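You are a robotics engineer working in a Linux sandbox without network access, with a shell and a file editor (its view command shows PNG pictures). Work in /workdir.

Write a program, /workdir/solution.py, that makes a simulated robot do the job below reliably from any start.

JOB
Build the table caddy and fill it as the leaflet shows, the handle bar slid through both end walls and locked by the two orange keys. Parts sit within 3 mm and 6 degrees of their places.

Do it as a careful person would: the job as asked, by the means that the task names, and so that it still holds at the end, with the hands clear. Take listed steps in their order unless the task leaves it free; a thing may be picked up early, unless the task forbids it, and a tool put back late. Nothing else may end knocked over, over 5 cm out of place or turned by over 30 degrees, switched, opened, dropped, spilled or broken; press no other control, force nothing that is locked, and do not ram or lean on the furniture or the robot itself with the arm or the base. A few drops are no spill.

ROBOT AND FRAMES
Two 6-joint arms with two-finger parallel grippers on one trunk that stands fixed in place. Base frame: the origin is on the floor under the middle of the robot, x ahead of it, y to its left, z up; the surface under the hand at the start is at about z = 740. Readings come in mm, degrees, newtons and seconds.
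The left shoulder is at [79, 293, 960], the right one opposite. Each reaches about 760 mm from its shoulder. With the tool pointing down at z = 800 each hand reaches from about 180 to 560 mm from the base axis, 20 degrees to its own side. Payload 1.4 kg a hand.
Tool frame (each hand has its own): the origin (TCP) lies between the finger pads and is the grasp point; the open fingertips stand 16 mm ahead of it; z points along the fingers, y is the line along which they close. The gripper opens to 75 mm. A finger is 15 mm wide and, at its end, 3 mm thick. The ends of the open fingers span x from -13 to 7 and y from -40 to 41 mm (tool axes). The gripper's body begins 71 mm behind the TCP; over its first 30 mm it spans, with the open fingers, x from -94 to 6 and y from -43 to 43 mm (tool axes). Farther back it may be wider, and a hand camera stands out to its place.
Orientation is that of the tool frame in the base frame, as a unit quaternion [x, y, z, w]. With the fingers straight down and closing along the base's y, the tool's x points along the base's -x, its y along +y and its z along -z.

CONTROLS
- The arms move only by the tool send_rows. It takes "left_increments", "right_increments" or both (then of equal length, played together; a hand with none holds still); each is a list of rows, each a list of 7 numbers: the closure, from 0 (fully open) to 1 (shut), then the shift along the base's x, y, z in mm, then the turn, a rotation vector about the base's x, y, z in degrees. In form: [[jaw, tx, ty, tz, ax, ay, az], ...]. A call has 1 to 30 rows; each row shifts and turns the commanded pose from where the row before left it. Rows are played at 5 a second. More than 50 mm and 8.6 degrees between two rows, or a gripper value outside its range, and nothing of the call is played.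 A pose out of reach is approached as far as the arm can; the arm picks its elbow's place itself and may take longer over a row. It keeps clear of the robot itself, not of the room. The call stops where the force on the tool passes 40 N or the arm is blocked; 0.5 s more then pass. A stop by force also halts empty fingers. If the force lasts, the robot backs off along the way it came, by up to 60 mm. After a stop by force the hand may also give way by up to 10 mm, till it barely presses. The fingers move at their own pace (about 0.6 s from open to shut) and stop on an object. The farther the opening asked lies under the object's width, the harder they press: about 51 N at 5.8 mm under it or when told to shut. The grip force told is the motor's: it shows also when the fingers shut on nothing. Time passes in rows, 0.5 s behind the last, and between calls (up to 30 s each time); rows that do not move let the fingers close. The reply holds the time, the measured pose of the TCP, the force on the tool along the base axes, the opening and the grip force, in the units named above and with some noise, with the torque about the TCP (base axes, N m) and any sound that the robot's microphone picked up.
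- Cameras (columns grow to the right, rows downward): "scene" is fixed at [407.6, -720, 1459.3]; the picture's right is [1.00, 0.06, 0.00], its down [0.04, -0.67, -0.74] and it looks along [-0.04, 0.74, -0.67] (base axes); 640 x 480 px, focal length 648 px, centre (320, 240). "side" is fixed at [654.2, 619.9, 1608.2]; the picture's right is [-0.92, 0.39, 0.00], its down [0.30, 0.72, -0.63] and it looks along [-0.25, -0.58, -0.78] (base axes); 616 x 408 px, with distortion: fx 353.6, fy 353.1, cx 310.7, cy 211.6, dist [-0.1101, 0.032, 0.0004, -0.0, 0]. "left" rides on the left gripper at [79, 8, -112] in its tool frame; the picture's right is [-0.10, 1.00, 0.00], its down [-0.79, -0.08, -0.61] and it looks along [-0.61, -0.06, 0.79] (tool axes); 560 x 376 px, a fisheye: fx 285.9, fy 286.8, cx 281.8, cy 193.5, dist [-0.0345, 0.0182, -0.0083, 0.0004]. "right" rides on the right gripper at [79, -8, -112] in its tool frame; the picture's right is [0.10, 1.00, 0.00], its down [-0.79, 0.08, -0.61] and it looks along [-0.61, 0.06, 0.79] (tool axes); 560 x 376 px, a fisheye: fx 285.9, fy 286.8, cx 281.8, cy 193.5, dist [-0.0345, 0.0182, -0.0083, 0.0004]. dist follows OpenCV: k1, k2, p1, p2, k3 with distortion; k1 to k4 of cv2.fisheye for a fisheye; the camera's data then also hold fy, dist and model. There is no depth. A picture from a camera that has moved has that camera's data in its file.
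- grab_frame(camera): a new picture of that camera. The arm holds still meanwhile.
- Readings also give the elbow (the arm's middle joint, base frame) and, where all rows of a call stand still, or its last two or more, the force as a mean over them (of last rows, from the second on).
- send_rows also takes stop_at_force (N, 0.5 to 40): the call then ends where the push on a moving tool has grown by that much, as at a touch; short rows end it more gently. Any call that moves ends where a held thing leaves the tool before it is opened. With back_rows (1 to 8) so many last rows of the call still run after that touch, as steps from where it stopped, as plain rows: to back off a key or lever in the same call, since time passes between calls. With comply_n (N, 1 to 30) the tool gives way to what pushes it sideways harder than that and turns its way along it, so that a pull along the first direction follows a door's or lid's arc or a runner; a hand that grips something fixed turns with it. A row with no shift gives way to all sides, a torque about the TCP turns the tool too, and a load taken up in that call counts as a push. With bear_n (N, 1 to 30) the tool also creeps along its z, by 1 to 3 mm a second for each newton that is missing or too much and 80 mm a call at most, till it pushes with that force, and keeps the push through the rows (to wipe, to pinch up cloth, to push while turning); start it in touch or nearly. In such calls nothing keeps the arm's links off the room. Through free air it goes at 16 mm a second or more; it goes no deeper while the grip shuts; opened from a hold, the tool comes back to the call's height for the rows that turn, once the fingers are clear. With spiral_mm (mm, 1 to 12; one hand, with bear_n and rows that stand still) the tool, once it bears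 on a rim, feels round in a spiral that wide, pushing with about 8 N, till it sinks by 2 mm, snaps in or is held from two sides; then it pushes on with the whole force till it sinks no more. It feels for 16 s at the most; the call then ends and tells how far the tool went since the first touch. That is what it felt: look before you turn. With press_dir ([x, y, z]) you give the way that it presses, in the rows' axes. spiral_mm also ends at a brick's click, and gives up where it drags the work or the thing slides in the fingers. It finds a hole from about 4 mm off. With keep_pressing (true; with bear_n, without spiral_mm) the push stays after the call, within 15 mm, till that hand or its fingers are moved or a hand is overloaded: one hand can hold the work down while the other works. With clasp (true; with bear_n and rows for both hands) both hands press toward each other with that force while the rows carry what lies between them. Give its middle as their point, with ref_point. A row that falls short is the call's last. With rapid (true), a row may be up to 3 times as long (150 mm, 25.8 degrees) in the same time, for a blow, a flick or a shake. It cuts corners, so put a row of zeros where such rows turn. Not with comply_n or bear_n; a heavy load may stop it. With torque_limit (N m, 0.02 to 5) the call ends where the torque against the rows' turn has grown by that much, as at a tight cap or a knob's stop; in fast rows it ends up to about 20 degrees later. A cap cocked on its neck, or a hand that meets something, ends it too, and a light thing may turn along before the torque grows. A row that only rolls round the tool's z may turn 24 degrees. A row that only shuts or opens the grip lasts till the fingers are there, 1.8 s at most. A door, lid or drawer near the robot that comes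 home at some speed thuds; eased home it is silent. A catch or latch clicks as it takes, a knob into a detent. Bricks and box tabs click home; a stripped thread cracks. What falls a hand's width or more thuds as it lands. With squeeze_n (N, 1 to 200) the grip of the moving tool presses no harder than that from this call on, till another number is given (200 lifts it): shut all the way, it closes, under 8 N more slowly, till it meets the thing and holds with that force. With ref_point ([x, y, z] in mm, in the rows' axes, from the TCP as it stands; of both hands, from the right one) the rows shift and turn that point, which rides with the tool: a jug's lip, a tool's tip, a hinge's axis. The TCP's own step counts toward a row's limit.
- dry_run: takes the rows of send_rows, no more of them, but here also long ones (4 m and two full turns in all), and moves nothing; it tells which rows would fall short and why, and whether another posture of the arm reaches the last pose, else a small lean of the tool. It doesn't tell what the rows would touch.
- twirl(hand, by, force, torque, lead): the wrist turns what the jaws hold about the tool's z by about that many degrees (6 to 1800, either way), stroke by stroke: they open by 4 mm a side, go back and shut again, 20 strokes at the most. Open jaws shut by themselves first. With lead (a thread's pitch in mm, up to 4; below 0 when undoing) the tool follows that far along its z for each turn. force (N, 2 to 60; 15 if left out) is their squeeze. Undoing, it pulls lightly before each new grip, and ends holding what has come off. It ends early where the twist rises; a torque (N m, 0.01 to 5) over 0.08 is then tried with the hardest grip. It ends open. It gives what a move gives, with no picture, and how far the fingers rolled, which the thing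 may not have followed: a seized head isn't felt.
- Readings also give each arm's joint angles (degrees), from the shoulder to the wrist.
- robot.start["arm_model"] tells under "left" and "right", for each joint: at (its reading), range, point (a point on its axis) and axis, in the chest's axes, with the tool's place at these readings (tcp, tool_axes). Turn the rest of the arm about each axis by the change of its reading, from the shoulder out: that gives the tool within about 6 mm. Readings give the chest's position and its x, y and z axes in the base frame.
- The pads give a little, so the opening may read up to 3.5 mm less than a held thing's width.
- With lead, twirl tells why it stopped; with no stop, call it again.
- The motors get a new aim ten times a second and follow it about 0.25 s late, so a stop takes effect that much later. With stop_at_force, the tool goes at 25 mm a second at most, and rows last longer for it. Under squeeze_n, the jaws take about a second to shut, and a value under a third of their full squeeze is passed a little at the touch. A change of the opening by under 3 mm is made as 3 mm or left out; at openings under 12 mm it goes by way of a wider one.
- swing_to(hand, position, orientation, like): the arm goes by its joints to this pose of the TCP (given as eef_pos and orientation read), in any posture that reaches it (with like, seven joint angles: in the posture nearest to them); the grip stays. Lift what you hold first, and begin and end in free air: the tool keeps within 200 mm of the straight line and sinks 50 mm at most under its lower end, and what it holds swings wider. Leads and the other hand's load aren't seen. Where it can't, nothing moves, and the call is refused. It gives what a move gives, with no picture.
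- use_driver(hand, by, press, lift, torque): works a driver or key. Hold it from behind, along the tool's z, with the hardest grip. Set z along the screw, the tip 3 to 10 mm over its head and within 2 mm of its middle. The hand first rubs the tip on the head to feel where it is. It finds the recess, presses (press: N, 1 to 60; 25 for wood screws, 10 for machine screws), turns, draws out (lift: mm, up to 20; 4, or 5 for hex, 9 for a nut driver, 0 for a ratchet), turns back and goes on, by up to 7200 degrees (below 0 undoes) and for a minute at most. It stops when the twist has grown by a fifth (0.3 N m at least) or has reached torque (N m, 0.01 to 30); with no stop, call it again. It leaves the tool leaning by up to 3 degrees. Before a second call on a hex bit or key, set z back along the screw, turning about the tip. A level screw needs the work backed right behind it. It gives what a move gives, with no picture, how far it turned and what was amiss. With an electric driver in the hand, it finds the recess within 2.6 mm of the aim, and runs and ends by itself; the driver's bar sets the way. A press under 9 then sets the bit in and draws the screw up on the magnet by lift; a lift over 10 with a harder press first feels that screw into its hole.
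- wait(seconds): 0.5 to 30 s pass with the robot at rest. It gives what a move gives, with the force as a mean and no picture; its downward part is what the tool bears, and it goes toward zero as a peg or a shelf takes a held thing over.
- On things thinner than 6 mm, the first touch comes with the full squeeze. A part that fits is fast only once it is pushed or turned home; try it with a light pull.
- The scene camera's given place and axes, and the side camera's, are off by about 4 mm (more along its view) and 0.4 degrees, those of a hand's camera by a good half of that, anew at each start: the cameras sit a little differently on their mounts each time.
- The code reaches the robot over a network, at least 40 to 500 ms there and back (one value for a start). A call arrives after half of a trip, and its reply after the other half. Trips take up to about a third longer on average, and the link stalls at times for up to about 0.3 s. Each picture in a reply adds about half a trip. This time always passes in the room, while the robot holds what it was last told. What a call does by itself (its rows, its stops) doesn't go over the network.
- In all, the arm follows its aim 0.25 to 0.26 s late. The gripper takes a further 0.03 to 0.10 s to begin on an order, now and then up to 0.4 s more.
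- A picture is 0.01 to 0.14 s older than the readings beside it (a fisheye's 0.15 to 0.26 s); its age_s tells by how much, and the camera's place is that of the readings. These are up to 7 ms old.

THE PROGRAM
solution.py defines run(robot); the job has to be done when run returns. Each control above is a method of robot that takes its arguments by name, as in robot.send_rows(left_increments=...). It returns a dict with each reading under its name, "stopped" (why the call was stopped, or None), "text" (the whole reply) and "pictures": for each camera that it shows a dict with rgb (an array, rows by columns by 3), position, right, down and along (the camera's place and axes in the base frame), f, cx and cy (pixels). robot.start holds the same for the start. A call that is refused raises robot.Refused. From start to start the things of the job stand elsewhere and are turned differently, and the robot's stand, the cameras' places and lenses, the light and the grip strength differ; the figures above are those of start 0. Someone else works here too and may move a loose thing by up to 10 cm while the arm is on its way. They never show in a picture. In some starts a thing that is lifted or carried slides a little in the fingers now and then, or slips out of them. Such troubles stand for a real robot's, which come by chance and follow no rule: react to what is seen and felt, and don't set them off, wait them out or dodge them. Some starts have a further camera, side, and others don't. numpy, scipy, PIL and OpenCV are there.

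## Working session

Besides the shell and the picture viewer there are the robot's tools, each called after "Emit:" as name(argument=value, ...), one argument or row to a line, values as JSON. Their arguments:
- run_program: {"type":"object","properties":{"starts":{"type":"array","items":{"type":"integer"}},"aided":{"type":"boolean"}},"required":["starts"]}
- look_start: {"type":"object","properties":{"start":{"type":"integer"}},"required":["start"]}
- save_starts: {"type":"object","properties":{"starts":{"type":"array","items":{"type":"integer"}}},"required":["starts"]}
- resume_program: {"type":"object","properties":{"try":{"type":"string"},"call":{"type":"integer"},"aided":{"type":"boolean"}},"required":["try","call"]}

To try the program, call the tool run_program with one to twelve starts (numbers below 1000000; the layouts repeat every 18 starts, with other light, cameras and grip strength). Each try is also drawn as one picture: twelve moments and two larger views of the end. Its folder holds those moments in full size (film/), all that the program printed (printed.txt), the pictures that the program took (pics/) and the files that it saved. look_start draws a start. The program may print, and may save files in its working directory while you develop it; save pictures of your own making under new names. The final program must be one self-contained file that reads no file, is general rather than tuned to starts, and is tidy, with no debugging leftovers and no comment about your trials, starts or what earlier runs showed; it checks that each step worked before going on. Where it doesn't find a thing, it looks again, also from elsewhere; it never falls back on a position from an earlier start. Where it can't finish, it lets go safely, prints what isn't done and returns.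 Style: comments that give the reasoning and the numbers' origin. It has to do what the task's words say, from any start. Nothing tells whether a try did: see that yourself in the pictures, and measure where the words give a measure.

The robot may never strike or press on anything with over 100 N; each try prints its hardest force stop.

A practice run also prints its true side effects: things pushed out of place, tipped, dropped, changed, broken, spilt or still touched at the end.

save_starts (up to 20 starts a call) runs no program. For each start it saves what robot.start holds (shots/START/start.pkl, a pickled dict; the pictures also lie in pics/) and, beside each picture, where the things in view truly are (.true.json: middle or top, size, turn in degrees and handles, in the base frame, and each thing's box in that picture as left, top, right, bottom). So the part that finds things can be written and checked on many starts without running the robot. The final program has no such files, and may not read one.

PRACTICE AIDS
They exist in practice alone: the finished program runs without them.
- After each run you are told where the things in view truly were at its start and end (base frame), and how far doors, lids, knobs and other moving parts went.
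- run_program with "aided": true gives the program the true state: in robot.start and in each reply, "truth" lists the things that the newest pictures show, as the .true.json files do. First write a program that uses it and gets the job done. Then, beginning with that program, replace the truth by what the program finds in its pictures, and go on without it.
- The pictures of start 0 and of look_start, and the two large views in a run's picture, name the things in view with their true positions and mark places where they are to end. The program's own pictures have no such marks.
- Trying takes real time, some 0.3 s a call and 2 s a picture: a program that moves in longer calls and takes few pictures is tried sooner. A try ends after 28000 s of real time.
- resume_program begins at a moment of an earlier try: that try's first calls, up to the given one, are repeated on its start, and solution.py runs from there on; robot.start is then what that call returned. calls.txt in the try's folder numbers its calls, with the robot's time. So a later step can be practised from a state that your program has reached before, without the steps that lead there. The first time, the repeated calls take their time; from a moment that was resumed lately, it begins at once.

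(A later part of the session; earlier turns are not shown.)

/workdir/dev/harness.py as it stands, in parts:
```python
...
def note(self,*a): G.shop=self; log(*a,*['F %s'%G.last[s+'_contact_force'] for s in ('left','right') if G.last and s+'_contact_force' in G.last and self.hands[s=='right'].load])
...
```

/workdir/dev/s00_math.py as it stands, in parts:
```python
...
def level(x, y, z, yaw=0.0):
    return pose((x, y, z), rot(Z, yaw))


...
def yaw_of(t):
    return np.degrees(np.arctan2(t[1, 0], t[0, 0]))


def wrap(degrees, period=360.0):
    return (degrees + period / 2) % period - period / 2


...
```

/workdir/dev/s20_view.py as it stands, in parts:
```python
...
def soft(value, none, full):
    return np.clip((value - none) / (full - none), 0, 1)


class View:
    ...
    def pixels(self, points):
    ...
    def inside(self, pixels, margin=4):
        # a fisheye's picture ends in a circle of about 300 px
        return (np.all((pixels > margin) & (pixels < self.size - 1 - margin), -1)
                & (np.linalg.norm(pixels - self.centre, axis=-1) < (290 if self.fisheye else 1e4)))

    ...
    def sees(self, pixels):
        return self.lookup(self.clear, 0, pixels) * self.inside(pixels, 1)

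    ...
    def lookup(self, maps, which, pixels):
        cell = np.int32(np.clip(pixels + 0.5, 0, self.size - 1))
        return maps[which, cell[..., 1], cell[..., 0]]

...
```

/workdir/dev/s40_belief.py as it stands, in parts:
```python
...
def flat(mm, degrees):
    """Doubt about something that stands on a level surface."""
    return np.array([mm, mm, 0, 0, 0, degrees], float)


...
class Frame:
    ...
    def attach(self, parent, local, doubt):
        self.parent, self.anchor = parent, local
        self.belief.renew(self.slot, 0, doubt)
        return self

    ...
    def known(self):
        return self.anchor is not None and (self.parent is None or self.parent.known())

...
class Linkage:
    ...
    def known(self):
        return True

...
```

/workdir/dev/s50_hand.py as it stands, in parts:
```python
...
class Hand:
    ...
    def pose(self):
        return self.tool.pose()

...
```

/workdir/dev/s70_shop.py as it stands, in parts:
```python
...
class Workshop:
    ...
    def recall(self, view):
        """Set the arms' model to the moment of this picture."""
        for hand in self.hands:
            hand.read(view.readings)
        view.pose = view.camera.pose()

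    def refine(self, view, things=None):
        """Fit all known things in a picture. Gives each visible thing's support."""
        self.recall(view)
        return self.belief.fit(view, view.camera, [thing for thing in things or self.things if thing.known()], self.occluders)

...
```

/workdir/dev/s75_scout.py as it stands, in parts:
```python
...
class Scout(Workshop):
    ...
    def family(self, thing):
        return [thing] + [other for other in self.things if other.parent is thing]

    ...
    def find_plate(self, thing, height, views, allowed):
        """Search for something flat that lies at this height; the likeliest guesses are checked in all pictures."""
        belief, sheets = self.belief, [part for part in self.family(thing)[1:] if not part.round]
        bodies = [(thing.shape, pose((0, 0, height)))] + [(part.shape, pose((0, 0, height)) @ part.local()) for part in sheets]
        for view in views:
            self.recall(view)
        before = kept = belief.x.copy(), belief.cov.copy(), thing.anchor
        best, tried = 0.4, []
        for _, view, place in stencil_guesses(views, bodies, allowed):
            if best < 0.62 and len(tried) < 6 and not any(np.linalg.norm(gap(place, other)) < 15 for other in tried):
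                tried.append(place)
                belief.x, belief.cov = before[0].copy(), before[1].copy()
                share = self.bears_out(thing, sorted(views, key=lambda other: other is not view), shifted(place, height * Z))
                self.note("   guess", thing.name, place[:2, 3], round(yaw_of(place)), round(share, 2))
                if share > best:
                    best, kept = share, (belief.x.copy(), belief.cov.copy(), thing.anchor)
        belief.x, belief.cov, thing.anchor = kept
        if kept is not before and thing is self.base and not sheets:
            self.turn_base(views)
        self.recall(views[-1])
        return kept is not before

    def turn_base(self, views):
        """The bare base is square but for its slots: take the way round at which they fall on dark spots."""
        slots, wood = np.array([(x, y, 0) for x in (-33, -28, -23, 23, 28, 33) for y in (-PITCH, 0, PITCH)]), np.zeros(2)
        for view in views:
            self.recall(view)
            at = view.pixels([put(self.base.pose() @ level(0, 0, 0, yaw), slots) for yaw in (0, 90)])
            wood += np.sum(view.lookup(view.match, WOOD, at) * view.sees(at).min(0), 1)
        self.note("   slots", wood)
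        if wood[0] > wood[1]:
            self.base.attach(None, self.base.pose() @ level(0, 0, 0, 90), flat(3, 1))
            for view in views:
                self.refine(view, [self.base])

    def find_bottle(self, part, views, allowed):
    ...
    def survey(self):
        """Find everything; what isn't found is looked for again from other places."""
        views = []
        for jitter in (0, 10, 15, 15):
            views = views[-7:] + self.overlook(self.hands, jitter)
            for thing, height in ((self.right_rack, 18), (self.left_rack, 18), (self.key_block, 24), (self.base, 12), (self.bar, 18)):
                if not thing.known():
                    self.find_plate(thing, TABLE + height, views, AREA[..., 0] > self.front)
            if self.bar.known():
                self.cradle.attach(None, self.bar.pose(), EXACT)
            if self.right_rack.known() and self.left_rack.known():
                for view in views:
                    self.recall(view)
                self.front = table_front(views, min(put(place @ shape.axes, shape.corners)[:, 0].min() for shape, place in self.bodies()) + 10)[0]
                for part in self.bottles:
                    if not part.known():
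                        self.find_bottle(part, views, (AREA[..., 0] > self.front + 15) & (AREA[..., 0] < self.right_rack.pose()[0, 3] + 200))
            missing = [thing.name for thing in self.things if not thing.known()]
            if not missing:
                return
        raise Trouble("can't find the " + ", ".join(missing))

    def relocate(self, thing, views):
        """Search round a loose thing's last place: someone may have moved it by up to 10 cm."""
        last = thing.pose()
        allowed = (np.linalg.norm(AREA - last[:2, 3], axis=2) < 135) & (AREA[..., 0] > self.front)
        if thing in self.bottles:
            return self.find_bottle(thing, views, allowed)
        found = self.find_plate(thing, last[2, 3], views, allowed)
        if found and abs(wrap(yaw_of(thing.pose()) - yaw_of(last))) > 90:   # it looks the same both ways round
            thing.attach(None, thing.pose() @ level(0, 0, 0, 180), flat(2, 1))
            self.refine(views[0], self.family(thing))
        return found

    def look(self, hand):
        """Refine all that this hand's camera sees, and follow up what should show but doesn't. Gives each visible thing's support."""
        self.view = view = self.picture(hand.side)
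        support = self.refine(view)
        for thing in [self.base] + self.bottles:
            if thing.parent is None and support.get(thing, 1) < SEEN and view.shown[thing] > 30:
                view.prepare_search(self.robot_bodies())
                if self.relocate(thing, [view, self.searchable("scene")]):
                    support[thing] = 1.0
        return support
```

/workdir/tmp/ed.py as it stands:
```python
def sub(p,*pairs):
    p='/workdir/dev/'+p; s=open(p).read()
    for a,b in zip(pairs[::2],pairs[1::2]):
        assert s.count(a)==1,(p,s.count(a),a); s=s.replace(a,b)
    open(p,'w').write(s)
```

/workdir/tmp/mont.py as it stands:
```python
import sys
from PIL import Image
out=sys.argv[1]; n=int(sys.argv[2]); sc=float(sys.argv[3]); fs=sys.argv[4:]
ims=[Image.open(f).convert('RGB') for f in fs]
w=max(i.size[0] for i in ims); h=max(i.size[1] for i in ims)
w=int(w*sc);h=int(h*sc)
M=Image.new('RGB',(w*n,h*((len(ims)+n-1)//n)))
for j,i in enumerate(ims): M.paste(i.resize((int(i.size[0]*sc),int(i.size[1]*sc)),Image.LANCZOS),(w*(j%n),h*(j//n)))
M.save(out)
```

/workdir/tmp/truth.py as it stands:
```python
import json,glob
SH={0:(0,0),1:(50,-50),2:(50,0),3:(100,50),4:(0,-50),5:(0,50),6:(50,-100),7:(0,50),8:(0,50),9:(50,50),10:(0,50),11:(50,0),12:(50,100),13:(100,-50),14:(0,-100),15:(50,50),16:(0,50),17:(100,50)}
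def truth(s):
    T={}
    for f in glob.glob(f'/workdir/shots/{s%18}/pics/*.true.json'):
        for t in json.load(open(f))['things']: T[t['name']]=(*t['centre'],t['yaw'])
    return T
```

```bash
cd /workdir; cat dev/s30_chain.py dev/harness.py dev/tools.py; cat solution.py; cat tmp/ed.py; ls runs/026_start3 runs/026_start3/ck; grep "guess\|slots" runs/026_start3/log.txt | cut -c1-200 | head -40
```

```text
from s25_find import *

# ---------------------------------------------------------------- the arms' geometry

JOINTS = [0, 1, 3, 4, 5, 6]   # the third of the seven readings belongs to no joint


class Chain:
    """An arm as a turning plane with three pitch joints, a side joint and a roll; solved in closed form.

    Its six angles (degrees) are: the plane's azimuth; the upper arm's pitch from straight up; the
    elbow's bend; the wrist's bend; the lean out of the plane; the roll about the tool's z."""

    def __init__(self, model, chest):
        point, axis = np.array(model["point"])[JOINTS] + chest, np.array(model["axis"])[JOINTS]
        tool = pose(np.array(model["tcp"]) + chest, Rotation.from_matrix(np.array(model["tool_axes"]).T).as_matrix())
        wrist = point[5] + axis[5] * ((point[4] - point[5]) @ axis[5])   # where the last two axes meet
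        self.root = np.r_[point[0, :2], point[1, 2]]
        self.offset = np.linalg.norm(point[1] - self.root)
        self.links = np.linalg.norm([point[2] - point[1], point[3] - point[2], wrist - point[3]], axis=1)
        self.wrist = put(inv(tool), wrist)
        now = self.solve(tool)
        self.signs = np.sign(np.sum(axis * self.place(now)[2], 1))
        self.zero = now - self.signs * np.array(model["at"])[JOINTS]
        self.limits = np.sort(self.zero[:, None] + self.signs[:, None] * np.array(model["range"])[JOINTS], 1)
        self.limits[2, 0] = 6   # the elbow is to stay short of straight

    def read(self, tool, angles):
        """The angles that best fit both the pose reading (good to 0.1 mm and 0.1 degrees) and the joints' readings."""
        direct = self.zero + self.signs * np.array(angles)[JOINTS]
        now = self.place(direct)[0]
        slopes = np.linalg.solve(twists(pose(now[:3, 3])), self.twists(direct))
        return direct + np.linalg.solve(slopes.T @ slopes + 1.5 * np.eye(6), slopes.T @ np.concatenate(gap(now, tool)))

    def margin(self, q):
        """Degrees that each joint has left to its nearer limit."""
        return np.minimum(q - self.limits[:, 0], self.limits[:, 1] - q)

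    def place(self, q):
        """Tool poses, and a point and the axis of each joint, for one or many sets of angles."""
        q = np.radians(q)[..., None]
        out = np.cos(q[..., 0, :]) * X + np.sin(q[..., 0, :]) * Y
        across = np.cos(q[..., 0, :]) * Y - np.sin(q[..., 0, :]) * X
        points, pitch = [self.root + 0 * out, self.root + self.offset * out], 0
        for i in range(3):
            pitch = pitch + q[..., 1 + i, :]
            ahead = np.sin(pitch) * out + np.cos(pitch) * Z
            points.append(points[-1] + self.links[i] * ahead)
        x0 = np.cos(pitch) * out - np.sin(pitch) * Z
        z = np.cos(q[..., 4, :]) * ahead - np.sin(q[..., 4, :]) * across
        y0 = np.cos(q[..., 4, :]) * across + np.sin(q[..., 4, :]) * ahead
        cosine, sine = np.cos(q[..., 5, :]), np.sin(q[..., 5, :])
        tool = np.zeros(out.shape[:-1] + (4, 4))
        tool[..., :3, :3] = np.stack([cosine * x0 + sine * y0, cosine * y0 - sine * x0, z], -1)
        tool[..., :3, 3], tool[..., 3, 3] = points[-1] - tool[..., :3, :3] @ self.wrist, 1
        return tool, np.stack(points + points[-1:], -2), np.stack([Z + 0 * out, across, across, across, x0, z], -2)

    def solve(self, tool):
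        """Angles for one or many tool poses. Past full reach the elbow's bend comes out negative."""
        wrist = tool[..., :3, 3] + tool[..., :3, :3] @ self.wrist - self.root
        azimuth = np.arctan2(wrist[..., 1], wrist[..., 0])
        cosine, sine = np.cos(azimuth)[..., None], np.sin(azimuth)[..., None]
        out, across, z = cosine * X + sine * Y, cosine * Y - sine * X, tool[..., :3, 2]
        pitch = np.pi - np.arctan2(np.sum(z * out, -1), -z[..., 2])
        lean = -np.arcsin(np.clip(np.sum(z * across, -1), -1, 1))
        x0 = np.cos(pitch)[..., None] * out - np.sin(pitch)[..., None] * Z
        roll = np.arctan2(-np.sum(x0 * tool[..., :3, 1], -1), np.sum(x0 * tool[..., :3, 0], -1))
        a, b, c = self.links
        far = np.hypot(wrist[..., 0], wrist[..., 1]) - self.offset - c * np.sin(pitch)
        high = wrist[..., 2] - c * np.cos(pitch)
        bend = (far ** 2 + high ** 2 - a * a - b * b) / (2 * a * b)
        elbow = np.arccos(np.clip(bend, -1, 1))
        shoulder = np.arctan2(far, high) - np.arctan2(b * np.sin(elbow), a + b * np.cos(elbow))
        return np.degrees(np.stack([azimuth, shoulder, elbow - np.maximum(bend - 1, 0), pitch - shoulder - elbow, lean, roll], -1))

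    def twists(self, q):
        """Columns: how the hand moves for one degree of each joint."""
        _, points, axes = self.place(q)
        return np.radians(np.vstack([np.cross(points, axes).T, axes.T]))

    def loads(self, q):
        """Torque (N m) of the arm's own weight on each joint; the masses (kg) are estimates."""
        tool, points, axes = self.place(q)
        hand = tool[..., :3, 3] + tool[..., :3, :3] @ np.array([-44.0, 0, -130])
        masses = [(1.2, points[..., 1:3, :].mean(-2), 1), (1.0, points[..., 2:4, :].mean(-2), 2), (0.4, points[..., 3, :], 3), (0.9, hand, 5)]
        lever = np.cross(Z, axes)
        return sum(-9.8e-3 * mass * np.sum((at[..., None, :] - points) * lever, -1) * (np.arange(6) <= last) for mass, at, last in masses)


def read_pose(reply, side):
    return pose(reply[side + "_eef_pos"], Rotation.from_quat(reply[side + "_orientation"]).as_matrix())
"""dev only: logging, overlays, checkpoints, truth-based start"""
import sys,os,re,time,pickle,traceback
sys.path[:0]=['/workdir/dev','/workdir/tmp']
from s85_build import *
import tools as TL
from truth import SH,truth
np.set_printoptions(precision=2,suppress=True,linewidth=200,legacy='1.25')
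class G: n=0; t=0; pic=0; last=None; t0=time.time(); log=None; truth=None; shop=None
def log(*a):
    if G.log is None: G.log=open('log.txt','a')
    print('[%d %.0fs]'%(G.n,G.t),*a,file=G.log,flush=True)
class Proxy:
    def __init__(s,r): s.r=r; s.start=r.start; s.Refused=r.Refused
    def __getattr__(s,k):
        f=getattr(s.r,k)
        def g(**kw):
            rep=f(**kw); G.n+=1; G.t=rep.get('t',G.t); G.last=rep
            if rep.get('truth'): G.truth=rep['truth']
            if rep.get('stopped'): log('STOPPED',rep['stopped'])
            for key in rep:
                if 'reach' in key or 'sound' in key or 'hear' in key: log(key,rep[key])
            return rep
        return g
def start_no(): return int(re.search(r'start(\d+)',os.getcwd()).group(1))
def snap(v,text=''):
    os.makedirs('ov',exist_ok=True); TL.save('ov/%03d.png'%G.n,TL.draw(v,2,text='%d %s'%(G.n,text)))
def short(sup): return ' '.join('%s:%d'%(t.name.replace(' ','')[:6],100*u) for t,u in sup.items())
_look=Scout.look
def look(self,hand,*a,**k):
    sup=_look(self,hand,*a,**k); log('  look',hand.side[0],short(sup),errors(self)); snap(self.view,hand.side); return sup
Scout.look=look
def errors(w):
    """truth minus belief of the held part, against the base"""
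    def cen(p): return put(p.pose()@p.shape.axes,p.shape.box.mean(0))
    def tru(p):
        c=[t for t in G.truth or [] if p.name in t['name']]
        return min(c,key=lambda t:np.linalg.norm(t['centre']-cen(p))) if c else None
    out=''
    for h in w.hands:
        p=h.load
        if p is not None and tru(p) and tru(w.base):
            out+='| ERR %s %s tilt %s/%.0f'%(p.name,np.round(np.array(tru(p)['centre'])-tru(w.base)['centre']-cen(p)+cen(w.base),1),tru(p).get('tilt'),np.degrees(np.arccos(min(1,p.pose()[2,2]))))
    return out
def checkpoint(shop,name=''):
    r=shop.robot; shop.robot=None
    for h in shop.hands: h.robot=None
    v=shop.__dict__.pop('view',None)
    for h in shop.hands: h.lens.__dict__.update(raw=None,image=None,match=None,warm=None,cool=None,bright=None)
    os.makedirs('ck',exist_ok=True); pickle.dump((shop,G.n),open('ck/%d.pk'%G.n,'wb')); log('CHECKPOINT',G.n,name)
    shop.robot=r; shop.view=v
    for h in shop.hands: h.robot=r
def restore(robot,f):
    shop,G.n=pickle.load(open(f,'rb')); shop.robot=robot
    for h in shop.hands: h.robot=robot
    return shop
def truth_init(w,s):
    dx,dy=SH[s%18]; T=truth(s)
    w.left_rack.attach(None,level(470+dx,250+dy,758,-90),flat(2,.5)); w.right_rack.attach(None,level(470+dx,-155+dy,758,-90),flat(2,.5)); w.key_block.attach(None,level(385+dx,-295+dy,764,-90),flat(2,.5))
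    for p,y in zip(w.walls,(-45,0,45)): p.attach(w.left_rack,level(0,y,0),IN_RACK)
    for p,y in zip([w.cross]+w.ends,(-45,0,45)): p.attach(w.right_rack,level(0,y,-12),IN_RACK)
    for p,y in zip(w.keys,(-22,22)): p.attach(w.key_block,level(0,y,0),IN_RACK)
    t=T['caddy base']; w.base.attach(None,level(*t[:2],752,t[3]),flat(2,1)); t=T['handle bar']; w.bar.attach(None,level(*t),flat(2,1)); w.cradle.attach(None,level(*t),EXACT)
    for p in w.bottles: p.attach(None,level(*T[p.name][:2],740),flat(2,0))
def true(*names):
    return ' '.join('%s %s y%s t%s;'%(t['name'],np.int32(t['centre']),t['yaw'],t.get('tilt')) for t in G.truth or [] if any(n in t['name'] for n in names))
def main(body):
    def run(robot):
        try: body(Proxy(robot))
        except Exception:
            log(traceback.format_exc())
            if G.shop: checkpoint(G.shop,'failure')
        log('real %.0f s'%(time.time()-G.t0))
    return run
def note(self,*a): G.shop=self; log(*a,*['F %s'%G.last[s+'_contact_force'] for s in ('left','right') if G.last and s+'_contact_force' in G.last and self.hands[s=='right'].load])
Workshop.note=note
def mark(self,name): G.shop=self; log('TRUE',true('base',name)); checkpoint(self,name)
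Workshop.mark=mark

def trail(self,way,goal,pressed,ran):
    miss=goal-self.q; cart=np.concatenate(gap(*self.chain.place(np.array([self.q,goal]))[0]))
    with open('moves.txt','a') as f: print(G.n,self.side[0],int(pressed),int(ran),int(self.load is not None),*np.round(np.r_[way,miss,cart,self.stiction,self.q,self.force],3),file=f)
Hand.trail=trail
"""dev only: drawing"""
import pickle
from s20_view import *
def save(f,im): cv2.imwrite(f,np.ascontiguousarray(np.uint8(np.clip(im,0,255))[...,::-1]))
def draw(v,s=2,crop=None,rot180=None,text=''):
    im=cv2.resize(np.uint8(255*(v.raw/255)**.8),None,fx=s,fy=s,interpolation=cv2.INTER_CUBIC)
    def P(p): return tuple(np.int32(np.round(((p+.5)*s-.5)*16)).tolist())
    for e in v.fitted:
        for i,p in enumerate(e['at']):
            c=(0,255,255) if e['found'][i] else (255,0,0) if e['trust'][i]<.3 else (255,0,255)
            cv2.circle(im,P(p),int(6*s),c,-1,cv2.LINE_AA,4)
    if v.fisheye if rot180 is None else rot180: im=np.ascontiguousarray(im[::-1,::-1])
    if crop: im=np.ascontiguousarray(im[int(crop[1]*s):int(crop[3]*s),int(crop[0]*s):int(crop[2]*s)])
    for i,t in enumerate(text.split('\n')): cv2.putText(im,t,(4,16+16*i),0,.5,(255,255,0),1,cv2.LINE_AA)
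    return im
def mont(ims,n):
    h=max(i.shape[0] for i in ims); w=max(i.shape[1] for i in ims); M=np.zeros((h*((len(ims)+n-1)//n),w*n,3),np.uint8)
    for j,i in enumerate(ims): M[h*(j//n):h*(j//n)+i.shape[0],w*(j%n):w*(j%n)+i.shape[1]]=i
    return M
def rectify(v,T,ru,rv_,s=6):
    U,V=np.meshgrid(np.arange(ru[0],ru[1],1/s),np.arange(rv_[1],rv_[0],-1/s))
    uv=np.float32(v.pixels(put(T,np.stack([U,V,0*U],-1))))
    im=np.uint8(255*np.clip(cv2.remap(v.raw,uv,None,cv2.INTER_CUBIC)/255,0,1)**.75)
    for a in range(int(np.ceil(ru[0]/5))*5,int(ru[1]),5):
        x=int(round((a-ru[0])*s))
        if a%10==0: cv2.putText(im,str(a),(x-8,12),0,0.4,(255,0,255),1)
        for b in range(int(np.ceil(rv_[0]/5))*5,int(rv_[1]),5):
            y=int(round((rv_[1]-b)*s)); cv2.circle(im,(x,y),1 if a%10==0 and b%10==0 else 0,(0,255,255),-1)
    for b in range(int(np.ceil(rv_[0]/10))*10,int(rv_[1]),10):
        y=int(round((rv_[1]-b)*s)); cv2.putText(im,str(b),(2,y+4),0,0.4,(255,0,255),1)
    return im
import sys; sys.path.insert(0,'/workdir/dev')
from harness import *
@main
def run(robot):
    Builder(robot).build()
def sub(p,*pairs):
    p='/workdir/dev/'+p; s=open(p).read()
    for a,b in zip(pairs[::2],pairs[1::2]):
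        assert s.count(a)==1,(p,s.count(a),a); s=s.replace(a,b)
    open(p,'w').write(s)
runs/026_start3:
calls.txt
ck
film
film.png
log.txt
moves.txt
ov
pics
printed.txt
solution.py

runs/026_start3/ck:
20.pk
35.pk
768.pk
[20 28s]    guess right rack [ 572.5 -112.5] -90 0.77
[20 28s]    guess left rack [569.  300.5] 90 0.73
[20 28s]    guess key block [ 485. -242.] -90 0.86
[20 28s]    guess base [481.5 108. ] -38 0.71
[20 28s]    slots [84.27 96.  ]
[20 28s]    guess handle bar [422. -81.] -90 0.73
[20 28s]    guess salt shaker [(0.65, array([653. ,  83.5])), (0.17, array([ 670.5, -112.5])), (0.16, array([ 313.5, -469.5]))]
[20 28s]    guess pepper shaker [(0.79, array([415., 507.])), (0.12, array([408., 472.])), (0.11, array([450. , 531.5]))]
[20 28s]    guess sauce bottle [(0.79, array([625., 472.])), (0.17, array([646., 507.])), (0.13, array([604., 437.]))]
[20 28s]    guess mustard bottle [(0.98, array([432.5, 304. ])), (0.13, array([446.5, 339. ])), (0.12, array([415., 269.]))]
[44 88s]    guess base [380.   90.5] -45 0.46
[44 88s]    guess base [418.5  52. ] -45 0.18
[44 88s]    guess base [341.5 129. ] -45 0.16
[44 88s]    slots [20.5 19.2]
[46 91s]    guess mustard bottle [(0.72, array([432.5, 304. ])), (0.22, array([415., 353.])), (0.19, array([397.5, 283. ]))]
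```

```bash
cd /workdir; grep -v "look \|CHECKP\|guess\|site " runs/026_start5/log.txt | cut -c1-170 | tail -60
```

```text
[372 534s] down [ 1.19  1.96  0.55  0.37 -0.27 -0.21] F [-0.5, -0.3, 0.5]
[381 543s] down [ 0.44 -0.28 -0.56 -0.15 -0.02  0.02] F [-2.1, 1.6, 5.2]
[388 550s] checked sauce bottle [0.4  0.24 0.   0.   0.   0.  ]
[388 550s] TRUE caddy base [445  89 746] y-180.0 t0; sauce bottle [417 117 803] y155.0 t0;
[388 550s] mustard bottle left [-1.51 -0.4  91.83] [ 0.15  0.04 -0.99]
[396 566s]    shut 28.8
[409 586s] gate 48 [ 0.39  0.96 53.42  0.   -0.08  0.07] [ 0.3  -0.89 41.84  0.04 -0.07  0.11] F [-4.2, 1.3, -1.7]
[417 595s] down [-0.56  0.77 -1.3  -0.02  0.16  0.02] F [0.4, 0.8, 1.2]
[424 603s] checked mustard bottle [-0.54 -0.63  0.    0.    0.    0.  ]
[424 603s] TRUE caddy base [445  89 746] y-180.0 t0; mustard bottle [472 117 803] y1.0 t0;
[424 603s] end wall left [ -6.43   0.   120.66] [ 0.64  0.   -0.77]
[435 619s]    shut 5.7
[449 645s] gate 48 [-0.19  0.37 52.48 -0.    0.05  0.12] [-0.36 -1.29 42.32 -0.15  0.05  0.03] F [0.3, 0.1, 0.4]
[455 652s] gate 26 [ 0.12 -0.41 30.09 -0.11 -0.08 -0.02] [ 0.9   0.   20.1   0.05 -0.12 -0.06] F [-4.3, 1.0, -0.8]
[456 654s] home [-0.45 -0.35 -1.07 -0.16 -0.15  0.08] F [-0.7, -0.2, 6.4]
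[463 662s] checked end wall [ 0.28 -0.05 -0.11 -0.02 -0.14 -0.15]
[463 662s] TRUE caddy base [445  89 746] y-180.0 t0; end wall [501  89 821] y-90.0 t0; end wall [ 515 -105  815] y-90.0 t0;
[463 662s] end wall right [  5.3   -0.   121.48] [-0.53  0.   -0.85]
[475 682s]    shut 5.7
[494 748s] gate 48 [-1.04  1.19 52.37  0.27  0.    0.18] [ 1.34  0.27 42.98 -0.07 -0.14 -0.08] F [1.5, 0.8, 0.8]
[505 759s] gate 26 [ 0.96 -0.2  30.15 -0.12 -0.1  -0.18] [ 1.12 -0.23 21.63 -0.12 -0.1  -0.18] F [-0.6, 0.3, 1.6]
[506 762s] home [-0.34 -1.15 -1.51 -0.06  0.11  0.13] F [-4.0, -3.0, 5.0]
[513 770s] checked end wall [ 0.03  0.22 -0.05 -0.01 -0.05 -0.15]
[513 770s] TRUE caddy base [445  89 746] y-180.0 t0; end wall [501  89 821] y-90.0 t0; end wall [389  89 821] y-90.0 t0;
[513 770s] handle bar left [-82.07   0.     9.64] [ 0.41  0.   -0.91]
[523 787s]    shut 14.8
[540 817s] gate 148 [-152.75    0.01   -0.28    0.18    0.11   -0.06] [-141.37   -0.07   -0.36   -0.02   -0.05    0.38] F [-1.3, 2.2, -0.7]
[544 820s]    seen [-141.6    -0.58    0.13   -0.06   -0.17    0.11]
[549 825s] slid 135 [-134.59   -0.41    0.25   -0.12   -0.05    0.23] [441.55  89.87]
[554 832s] slid 105 [-105.55   -0.23   -0.15    0.15    0.06    0.32] [441.58  90.04]
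[559 839s] slid 75 [-75.57  -0.47   0.42  -0.11  -0.03  -0.08] [441.63  89.8 ]
[564 845s] slid 48 [-48.08   0.61  -0.41   0.03   0.11   0.09] [441.68  89.9 ]
[576 860s] gate 36 [-39.94   0.13   0.1   -0.07   0.02   0.11] [-29.67  -0.25   0.19   0.14  -0.     0.19] F [-2.7, 1.9, -1.3]
[580 863s]    seen [-29.75  -0.41   0.23   0.13  -0.1    0.05]
[585 868s] slid 22 [-22.59  -0.29   0.22   0.32   0.01  -0.04] [441.73  89.71]
[590 874s] slid 1.5 [-2.36 -0.33  0.36  0.3   0.04 -0.04] [441.7   89.63]
[597 882s] bar [-2.31  0.   -0.37  0.06 -0.05 -0.01] -3.0813818992992523 5.033914657360079
[597 882s] TRUE caddy base [445  89 746] y-180.0 t0; handle bar [443  89 877] y0.0 t0;
[597 882s] key right [-4.07  0.   29.14] [ 0.41  0.   -0.91]
[610 901s]    shut 5.0
[619 925s] spare 4.89188817559662 -3.1517158743577482
[634 942s] gate 17 [-0.96  0.09 20.03  0.08  0.15 -0.03] [-0.81  1.02 11.03  0.35  0.12  0.01] F [2.9, 3.8, 0.5]
[639 946s] home [ 0.75 -0.05  2.06 -0.06 -0.42  0.02]
[640 949s] home [ 0.5  -1.71 -1.25 -0.36 -0.55 -0.15] F [1.8, 0.5, 8.9]
[645 953s] pushed 5.4 [-0.05 -0.6   3.02 -0.15 -0.34  0.32] [  1.91   0.05 124.77] 0.5 0.9
[650 958s] pushed 1.9 [-0.23 -0.54  2.85  0.22 -0.13 -0.13] [  1.98   0.04 124.74] 0.5 0.8
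[655 963s] pushed 2.8 [ 0.45 -0.53  3.76  0.27  0.13 -0.14] [  2.54   0.01 124.71] 1.1 0.8
[662 971s] checked key [-0.14  0.25  0.03 -0.14  0.26  0.02]
[662 971s] TRUE caddy base [445  89 746] y-180.0 t0; orange key [384  89 886] y90.0 t0; orange key [ 407 -245  770] y-90.0 t0;
[662 971s] key left [-7.43  0.   26.69] [ 0.74  0.   -0.67]
[675 1006s]    shut 5.0
[682 1023s] spare 1.3088411896098293 0.6943703763078162
[694 1035s] TROUBLE the left hand ran into something F [-3.6, 0.0, -0.8]
[701 1044s] spare 1.3131208049151866 0.47301922337457825
[714 1059s] gate 17 [-0.23 -0.51 20.93 -0.27 -0.03  0.04] [ 0.77 -0.27 12.07  0.05 -0.08 -0.14] F [-1.3, 0.0, 0.3]
[715 1060s] home [-0.13  0.42 -0.68  0.08 -0.04 -0.02] F [1.3, 1.3, 4.0]
[720 1065s] pushed -1.7 [ 0.81  0.21  2.42  0.26 -0.24  0.25] [ -0.16   0.29 124.71] 1.3 1.3
[727 1072s] checked key [ 0.49  1.26  0.   -0.88  0.88 -0.03]
[727 1072s] TRUE caddy base [445  89 746] y-180.0 t0; orange key [384  89 886] y90.0 t0; orange key [510  88 886] y-90.0 t0;
[729 1081s] real 1440 s
```

```bash
cd /workdir; sed -n 1,60p runs/026_start3/log.txt | grep -v "site \|guess" | cut -c1-220; ls runs/026_start3/ov | head -12; ls runs/026_start3/pics | head -40
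```

```text
[20 28s]    slots [84.27 96.  ]
[20 28s] TRUE caddy base [480 111 746] y-34.0 t0;
[20 28s] CHECKPOINT 20 survey
[20 28s] move base left [-26.  -68.7   9.5] [-1.  0.  0.] [376.5  92. ] -45.0 22
[20 28s] base left [-26.  -68.7   9.5] [ 0.  0. -1.]
[24 51s]   look l leftra:98 keyblo:94 base:93 sidewa:65 tabbed:82 sidewa:100 saltsh:56 handle:85 key:92 
[27 55s]   look l leftra:98 keyblo:96 base:97 sidewa:91 saltsh:64 handle:91 key:82 
[28 57s] pinch (array([-0.23,  0.09,  1.62]), array([ 0.17,  0.16, -0.09]))
[29 59s]    shut 15.0
[30 64s]    dragged 15.1
[35 71s]   look l leftra:100 saltsh:74 base:91 
[35 71s] TRUE caddy base [380  95 746] y-46.0 t0;
[35 71s] CHECKPOINT 35 base
[35 71s] side wall left [ 1.38  1.22 30.83] [-0.14 -0.12 -0.98]
[39 82s]   look l leftra:56 base:76 sidewa:80 tabbed:89 sidewa:67 saltsh:100 mustar:46 
[44 88s]    slots [20.5 19.2]
[46 91s]   look l leftra:35 base:100 sidewa:96 tabbed:68 sidewa:78 mustar:100 
[49 95s]    shut 5.4
[57 115s]   look r leftra:95 tabbed:51 sidewa:57 sauceb:86 mustar:36 sidewa:69 base:57 | ERR side wall [-0.2 -0.3  0.8] tilt 0/0
[59 117s]   look l rightr:78 base:69 sidewa:92 saltsh:72 pepper:80 handle:93 | ERR side wall [ 0.  -0.5  0.8] tilt 0/0
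[61 120s] gate 8.5 [ 0.15 -0.91 12.49 -0.09 -0.05  0.09] [ 1.3  -0.99  6.72 -0.13 -0.23 -0.13] F [-0.9, 2.3, 13.6]
[63 122s]   look r leftra:98 base:63 sidewa:69 tabbed:55 sidewa:58 sauceb:91 mustar:13 | ERR side wall [-0.7  0.4  0. ] tilt 0/0
[65 124s]   look l rightr:71 base:69 sidewa:92 saltsh:74 pepper:87 handle:95 | ERR side wall [-0.6  0.4 -0.1] tilt 0/0
[65 124s]    seen [ 1.04 -0.52  8.64  0.1  -0.07 -0.14]
[68 127s]   look r leftra:98 base:58 sidewa:66 tabbed:51 sidewa:56 sauceb:88 mustar:35 | ERR side wall [0.2 0.4 0.3] tilt 1/0
[70 129s]   look l rightr:72 base:68 sidewa:94 saltsh:68 pepper:87 handle:95 | ERR side wall [-0.5  0.1  0.5] tilt 1/1
[73 133s] gate 8.5 [-0.88 -0.07 12.85  0.09  0.21 -0.01] [ 0.68 -1.18  7.35 -0.27 -0.26  0.15] F [-0.2, 0.8, 13.4]
[75 134s]   look r leftra:98 base:63 sidewa:75 tabbed:53 sidewa:55 sauceb:88 mustar:31 | ERR side wall [-0.2  0.5  0.2] tilt 0/0
[77 136s]   look l rightr:73 base:68 sidewa:92 saltsh:66 pepper:90 handle:96 | ERR side wall [-0.2  0.5  0.1] tilt 0/0
[77 136s]    seen [-0.03 -0.83  8.38 -0.14 -0.19  0.2 ]
[82 142s]   look r leftra:98 base:58 sidewa:66 tabbed:55 sidewa:57 sauceb:89 mustar:28 | ERR side wall [-0.1 -0.1 -0.2] tilt 0/0
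024.png
027.png
035.png
039.png
046.png
057.png
059.png
063.png
065.png
068.png
070.png
075.png
000_left.json
000_left.png
000_right.json
000_right.png
000_scene.json
000_scene.png
000_side.json
000_side.png
003_left.json
003_left.png
007_left.json
007_left.png
011_left.json
011_left.png
015_right.json
015_right.png
018_right.json
018_right.png
022_right.json
022_right.png
024_scene.json
024_scene.png
030_left.json
030_left.png
033_left.json
033_left.png
044_left.json
044_left.png
050_left.json
050_left.png
053_left.json
053_left.png
056_scene.json
056_scene.png
058_scene.json
058_scene.png
072_right.json
072_right.png
074_left.json
074_left.png
```

```bash
cd /workdir; python tmp/mont.py tmp/m.png 2 0.8 runs/026_start3/ov/039.png runs/026_start3/ov/046.png runs/026_start3/ov/057.png runs/026_start3/ov/059.png
```

```text
(no output)
```

View /workdir/tmp/m.png

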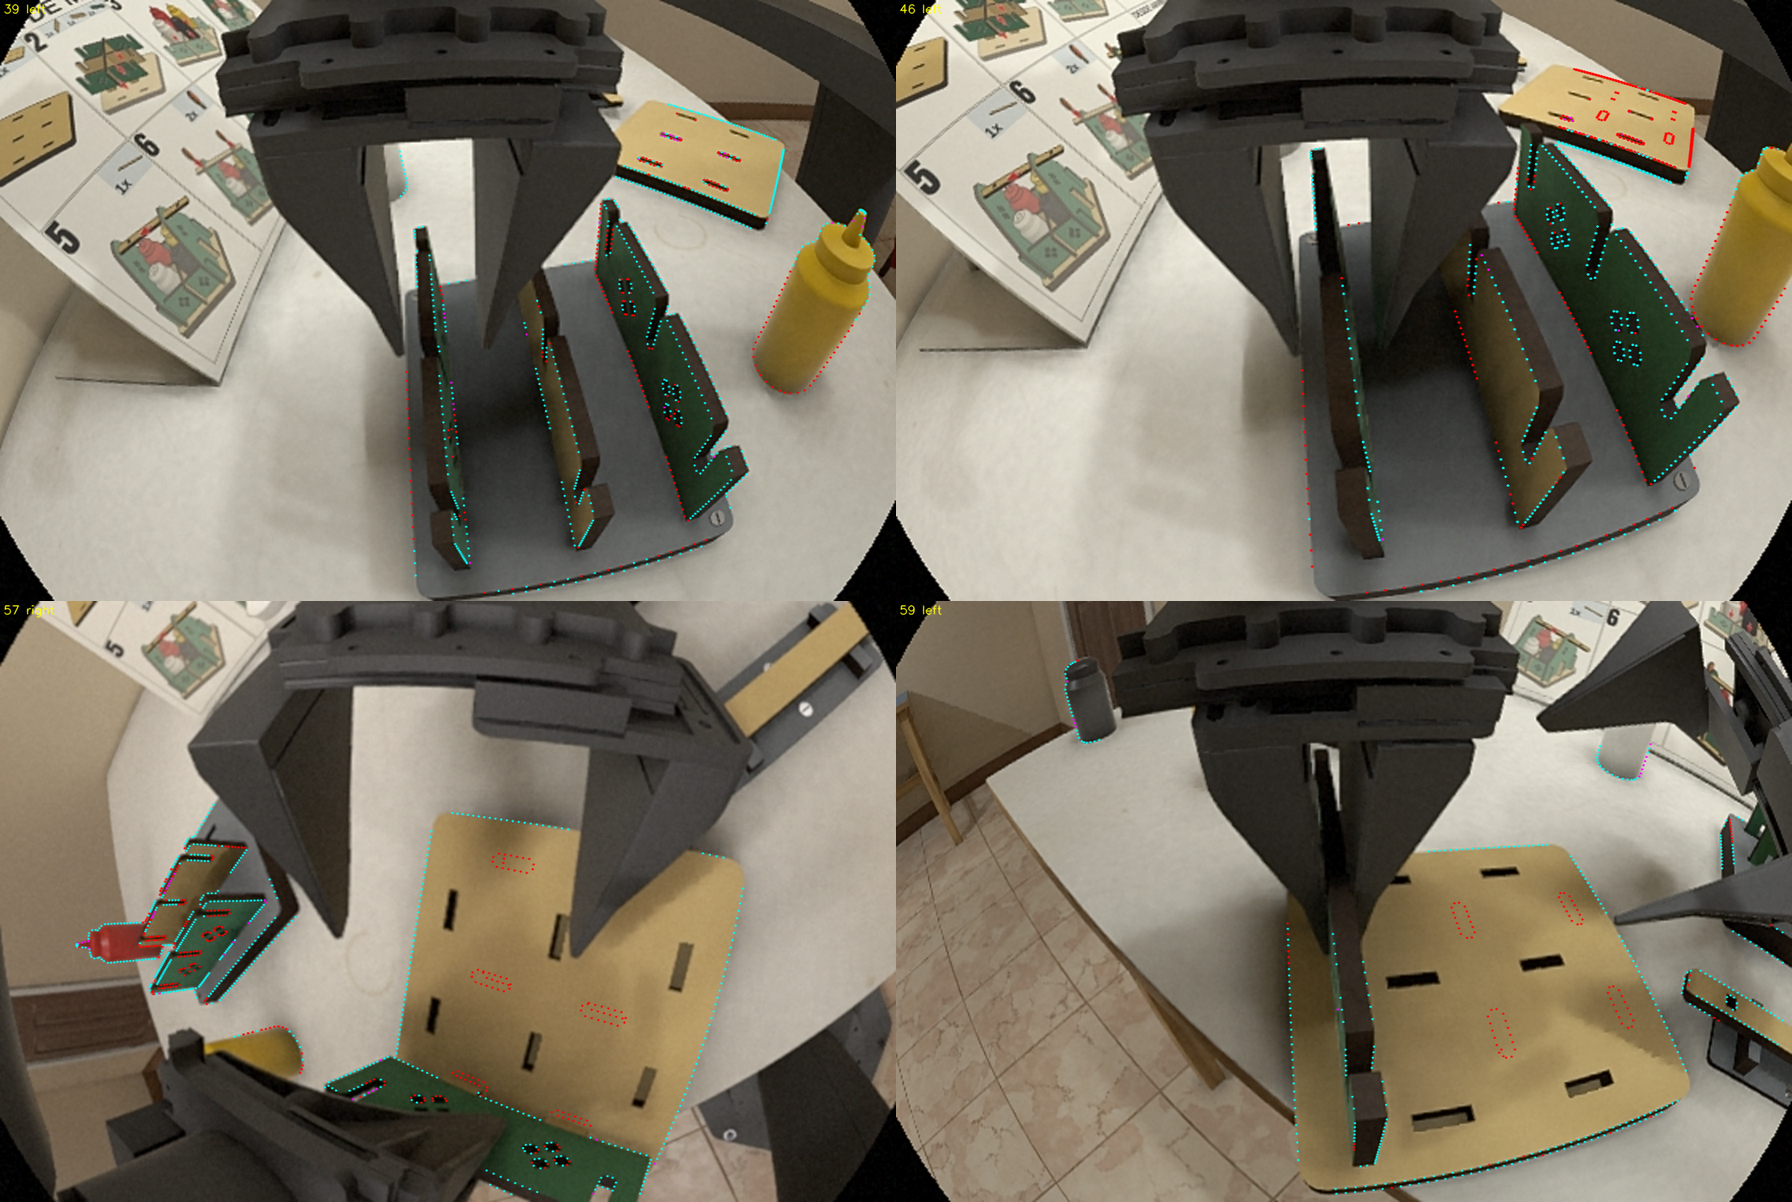

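```bash
cd /workdir; cat tmp/fd6.py
```

```text
from fd5 import *
Workshop.note=lambda self,*a: print(*a) if VERB else 0
VERB=sys.argv[1]=='v'
for s in map(int,sys.argv[2:]):
    w,V=load(s); dx,dy=SH[s]; T=truth(s); t0=time.time()
    def ov(h,j):
        if j: raise Trouble('again')
        return V
    w.overlook=ov
    try: w.survey()
    except Trouble as e: print(e)
    o=[]
    for t,tr in [(w.left_rack,(470+dx,250+dy,-90)),(w.right_rack,(470+dx,-155+dy,-90)),(w.key_block,(385+dx,-295+dy,-90)),(w.base,np.array(T['caddy base'])[[0,1,3]]),(w.bar,(325+dx,-130+dy,-90))]+[(b,T[b.name][:2]) for b in w.bottles]:
        o.append(t.name[:4]+(' %.0f,%.0f'%tuple(t.pose()[:2,3]-tr[:2])+(' %.0fd'%wrap(yaw_of(t.pose())-tr[2],180) if len(tr)>2 else '') if t.known() else ' ???'))
    print(s,'%.0fs'%(time.time()-t0),' | '.join(o),'front',w.front-dx,flush=True)
```

```bash
cd /workdir; export OMP_NUM_THREADS=1; python - <<'E'
import sys; sys.path.insert(0,'tmp')
from ed import sub
sub('s75_scout.py',
'''        if kept is not before and thing is self.base and not sheets:
            self.turn_base(views)
        self.recall(views[-1])
''','''        self.recall(views[-1])
''',
'''        """The bare base is square but for its slots: take the way round at which they fall on dark spots."""
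        slots, wood = np.array([(x, y, 0) for x in (-33, -28, -23, 23, 28, 33) for y in (-PITCH, 0, PITCH)]), np.zeros(2)
        for view in views:
            self.recall(view)
            at = view.pixels([put(self.base.pose() @ level(0, 0, 0, yaw), slots) for yaw in (0, 90)])
            wood += np.sum(view.lookup(view.match, WOOD, at) * view.sees(at).min(0), 1)
        self.note("   slots", wood)
        if wood[0] > wood[1]:
            self.base.attach(None, self.base.pose() @ level(0, 0, 0, 90), flat(3, 1))
            for view in views:
                self.refine(view, [self.base])
''','''        """The bare base is square but for its slots: turn it by a quarter if they then fall on dark streaks with wood on both sides."""
        lines = np.array([[(x, y + across, 0) for across in (-11, -2, 0, 2, 11)] for x in (-33, -28, -23, 23, 28, 33) for y in (-PITCH, 0, PITCH)])
        streaks = np.zeros(2)
        for view in views:
            self.recall(view)
            at = view.pixels([put(self.base.pose() @ level(0, 0, 0, yaw), lines) for yaw in (0, 90)])
            light, wood = view.lookup(view.bright[None], 0, at), view.lookup(view.match, WOOD, at) * view.inside(at)
            streaks += np.sum(soft(light[..., 1:-1].min(2) / light[..., ::4].min(2), 0.9, 0.6) * wood[..., ::4].min(2), 1)
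        self.note("   slots", streaks)
        if streaks[1] > 2 * streaks[0] + 2 and self.family(self.base) == [self.base]:
            self.base.attach(None, self.base.pose() @ level(0, 0, 0, 90), flat(3, 1))
            for view in views:
                self.refine(view, [self.base])
''',
'''            if self.bar.known():
                self.cradle''','''            if self.base.known():
                self.turn_base(views)
            if self.bar.known():
                self.cradle''',
'''        if found and abs(wrap(yaw_of(thing.pose()) - yaw_of(last))) > 90:   # it looks the same both ways round
            thing.attach(None, thing.pose() @ level(0, 0, 0, 180), flat(2, 1))
            self.refine(views[0], self.family(thing))
        return found
''','''        # of the ways round that look much the same, the one nearest to the last holds
        turned = yaw_of(thing.pose()) - yaw_of(last)
        back = wrap(turned, 90 if self.family(thing) == [self.base] else 180) - turned
        if abs(back) > 1:
            thing.attach(None, thing.pose() @ level(0, 0, 0, back), flat(2, 1))
            self.refine(views[0], self.family(thing))
        return found
''',
'''                    support[thing] = 1.0
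        return support''','''                    support[thing] = 1.0
        if support.get(self.base, 0) > SEEN and self.family(self.base) == [self.base]:
            self.turn_base([view])
        return support''',
'''        if streaks[1] > 2 * streaks[0] + 2 and self.family(self.base) == [self.base]:''','''        if streaks[1] > 2 * streaks[0] + 2:''')
E
python tmp/fd6.py v 0 1 2 3 4 5 6 7 8 2>&1 | grep -v guess | cut -c1-200
```

```text
   slots [104.94   0.  ]
0 12s left -4,-3 0d | righ -3,-1 0d | key  -2,-1 0d | base -4,-2 0d | hand -3,-2 0d | salt -4,-3 | pepp -5,-2 | sauc -3,-3 | must -5,-3 front 191.5
   slots [95.96  0.  ]
1 12s left 6,-4 -0d | righ 4,-4 -0d | key  4,-3 -0d | base 5,-3 -1d | hand 5,2 -2d | salt 4,-4 | pepp 6,-4 | sauc 4,-3 | must 6,-5 front 203.0
   slots [107.   0.]
2 13s left 2,-3 -0d | righ 0,-2 -0d | key  -0,-1 -0d | base 1,-1 -1d | hand 1,-0 -0d | salt 2,-3 | pepp 2,-2 | sauc 3,-2 | must 3,-2 front 197.0
   slots [106.66   0.  ]
3 12s left -1,-0 0d | righ 0,1 0d | key  1,1 0d | base -0,-0 0d | hand 1,-1 0d | salt -1,-0 | pepp -2,-1 | sauc -3,-1 | must -1,-1 front 195.0
   slots [116.74   0.  ]
4 11s left -7,2 -1d | righ -11,3 -1d | key  -13,4 -1d | base -9,5 -1d | hand -10,6 -1d | salt -8,5 | pepp -6,3 | sauc -6,5 | must -5,3 front 188.5
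   slots [101.82   0.  ]
5 11s left -3,2 -0d | righ -4,3 -0d | key  -4,3 -0d | base -4,2 0d | hand -3,4 -0d | salt -3,2 | pepp -2,4 | sauc -3,4 | must -2,3 front 194.5
   slots [89.43  0.  ]
6 13s left -7,-2 0d | righ -3,-1 0d | key  -3,-1 0d | base -5,-1 0d | hand -4,-1 0d | salt -5,-1 | pepp -5,-1 | sauc -5,-1 | must -6,-0 front 191.0
   slots [101.43   0.  ]
7 12s left -2,1 -0d | righ -4,3 -0d | key  -4,3 -0d | base -2,2 -1d | hand -3,3 -0d | salt -0,2 | pepp -2,0 | sauc -2,3 | must -2,2 front 194.5
   slots [98.86  0.  ]
8 11s left 3,-2 0d | righ 3,-1 -0d | key  3,-1 -0d | base 3,-2 0d | hand 3,-1 0d | salt 4,-2 | pepp 4,-1 | sauc 3,-2 | must 4,-2 front 199.0
```

```bash
cd /workdir; export OMP_NUM_THREADS=1; ls runs/026_start5/ck; head -c 900 shots/5/pics/*scene.true.json 2>/dev/null || ls shots/5 shots/5/pics; sed -n '/^\[662/,$p' runs/026_start5/log.txt | cut -c1-230 | tail -22
```

```text
102.pk
181.pk
20.pk
230.pk
281.pk
343.pk
37.pk
388.pk
424.pk
463.pk
513.pk
597.pk
662.pk
71.pk
727.pk
{"time_s": 0.0, "things": [{"name": "caddy base", "centre": [488.0, 89.0, 746.0], "size": [150.0, 150.0, 12.0], "yaw": 88.0, "tilt": 0, "foot_top_z": [740.0, 752.0], "box": [218, 275, 329, 358]}, {"name": "side wall", "centre": [425.0, 300.0, 778.0], "size": [140.0, 6.0, 57.0], "yaw": -90.0, "tilt": 0, "foot_top_z": [749.0, 806.0], "box": [339, 332, 389, 430]}, {"name": "side wall", "centre": [515.0, 300.0, 778.0], "size": [140.0, 6.0, 57.0], "yaw": -90.0, "tilt": 0, "foot_top_z": [749.0, 806.0], "box": [281, 349, 324, 453]}, {"name": "tabbed divider", "centre": [470.0, 300.0, 778.0], "size": [140.0, 6.0, 57.0], "yaw": -90.0, "tilt": 0, "foot_top_z": [749.0, 806.0], "box": [311, 341, 357, 441]}, {"name": "cross divider", "centre": [425.0, -105.0, 770.0], "size": [140.0, 6.0, 48.0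], "yaw": -90.0, "tilt": 0, "foot_top_z": [746.0, 794.0], "box": [257, 204, 284, 258]}, {"name": "end wall", "[680 1021s]   look r leftra:92 rightr:90 base:95 sidewa:53 endwal:81 pepper:3 mustar:75 handle:93 key:97 | ERR key [-0.3  0.2  0.3] tilt 1/1
[682 1023s]   look l rightr:85 keyblo:98 sidewa:92 endwal:55 endwal:87 saltsh:65 pepper:52 sauceb:80 mustar:100 handle:94 key:66 key:86 | ERR key [-0.1  0.6  0.2] tilt 1/1
[682 1023s] spare 1.3088411896098293 0.6943703763078162
[690 1031s]   look r leftra:94 rightr:84 base:95 sidewa:55 endwal:79 pepper:7 mustar:72 handle:95 key:100 | ERR key [ 0.1  0.6 -0.3] tilt 0/0
[692 1032s]   look l rightr:74 keyblo:98 sidewa:80 endwal:46 endwal:80 saltsh:56 pepper:65 sauceb:67 mustar:62 handle:89 key:61 key:87 | ERR key [-0.1  0.3 -0. ] tilt 0/0
[694 1035s] TROUBLE the left hand ran into something F [-3.6, 0.0, -0.8]
[699 1043s]   look r leftra:97 rightr:84 base:95 sidewa:53 endwal:18 pepper:14 mustar:75 handle:86 key:95 | ERR key [-0.2 -0.4 -0.2] tilt 0/0
[701 1044s]   look l rightr:83 keyblo:98 sidewa:81 endwal:0 endwal:84 saltsh:41 pepper:50 sauceb:50 mustar:87 handle:88 key:65 key:86 | ERR key [-0.1  0.2 -0. ] tilt 0/0
[701 1044s] spare 1.3131208049151866 0.47301922337457825
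[710 1054s]   look r leftra:94 rightr:90 base:95 sidewa:56 endwal:18 pepper:14 mustar:75 handle:87 key:100 | ERR key [1.5 2.  0.1] tilt 1/0
[712 1055s]   look l rightr:83 keyblo:98 sidewa:70 endwal:1 endwal:79 saltsh:56 pepper:52 sauceb:57 mustar:60 handle:81 key:59 key:87 | ERR key [0.5 0.7 0.8] tilt 1/0
[714 1059s] gate 17 [-0.23 -0.51 20.93 -0.27 -0.03  0.04] [ 0.77 -0.27 12.07  0.05 -0.08 -0.14] F [-1.3, 0.0, 0.3]
[715 1060s] home [-0.13  0.42 -0.68  0.08 -0.04 -0.02] F [1.3, 1.3, 4.0]
[718 1063s]   look r leftra:97 rightr:93 mustar:72 base:100 sidewa:50 endwal:79 pepper:3 handle:100 key:100 | ERR key [ 0.4  0.6 -0.6] tilt 0/0
[720 1065s]   look l rightr:88 keyblo:100 sidewa:82 endwal:36 endwal:85 saltsh:40 pepper:70 sauceb:77 mustar:59 handle:86 key:80 | ERR key [ 0.2  0.5 -0.6] tilt 0/0
[720 1065s] pushed -1.7 [ 0.81  0.21  2.42  0.26 -0.24  0.25] [ -0.16   0.29 124.71] 1.3 1.3
[725 1070s]   look l rightr:89 keyblo:96 sidewa:90 endwal:60 endwal:83 saltsh:40 pepper:52 sauceb:77 mustar:56 handle:84 key:40 key:81 
[727 1072s]   look r leftra:97 rightr:96 base:100 sidewa:48 endwal:80 pepper:10 mustar:70 handle:96 key:100 
[727 1072s] checked key [ 0.49  1.26  0.   -0.88  0.88 -0.03]
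[727 1072s] TRUE caddy base [445  89 746] y-180.0 t0; orange key [384  89 886] y90.0 t0; orange key [510  88 886] y-90.0 t0;
[727 1072s] CHECKPOINT 727 key
[729 1081s] real 1440 s
```

```bash
cd /workdir; python tmp/mont.py tmp/m.png 2 0.85 runs/026_start5/ov/{718,727,720,725}.png
```

```text
(no output)
```

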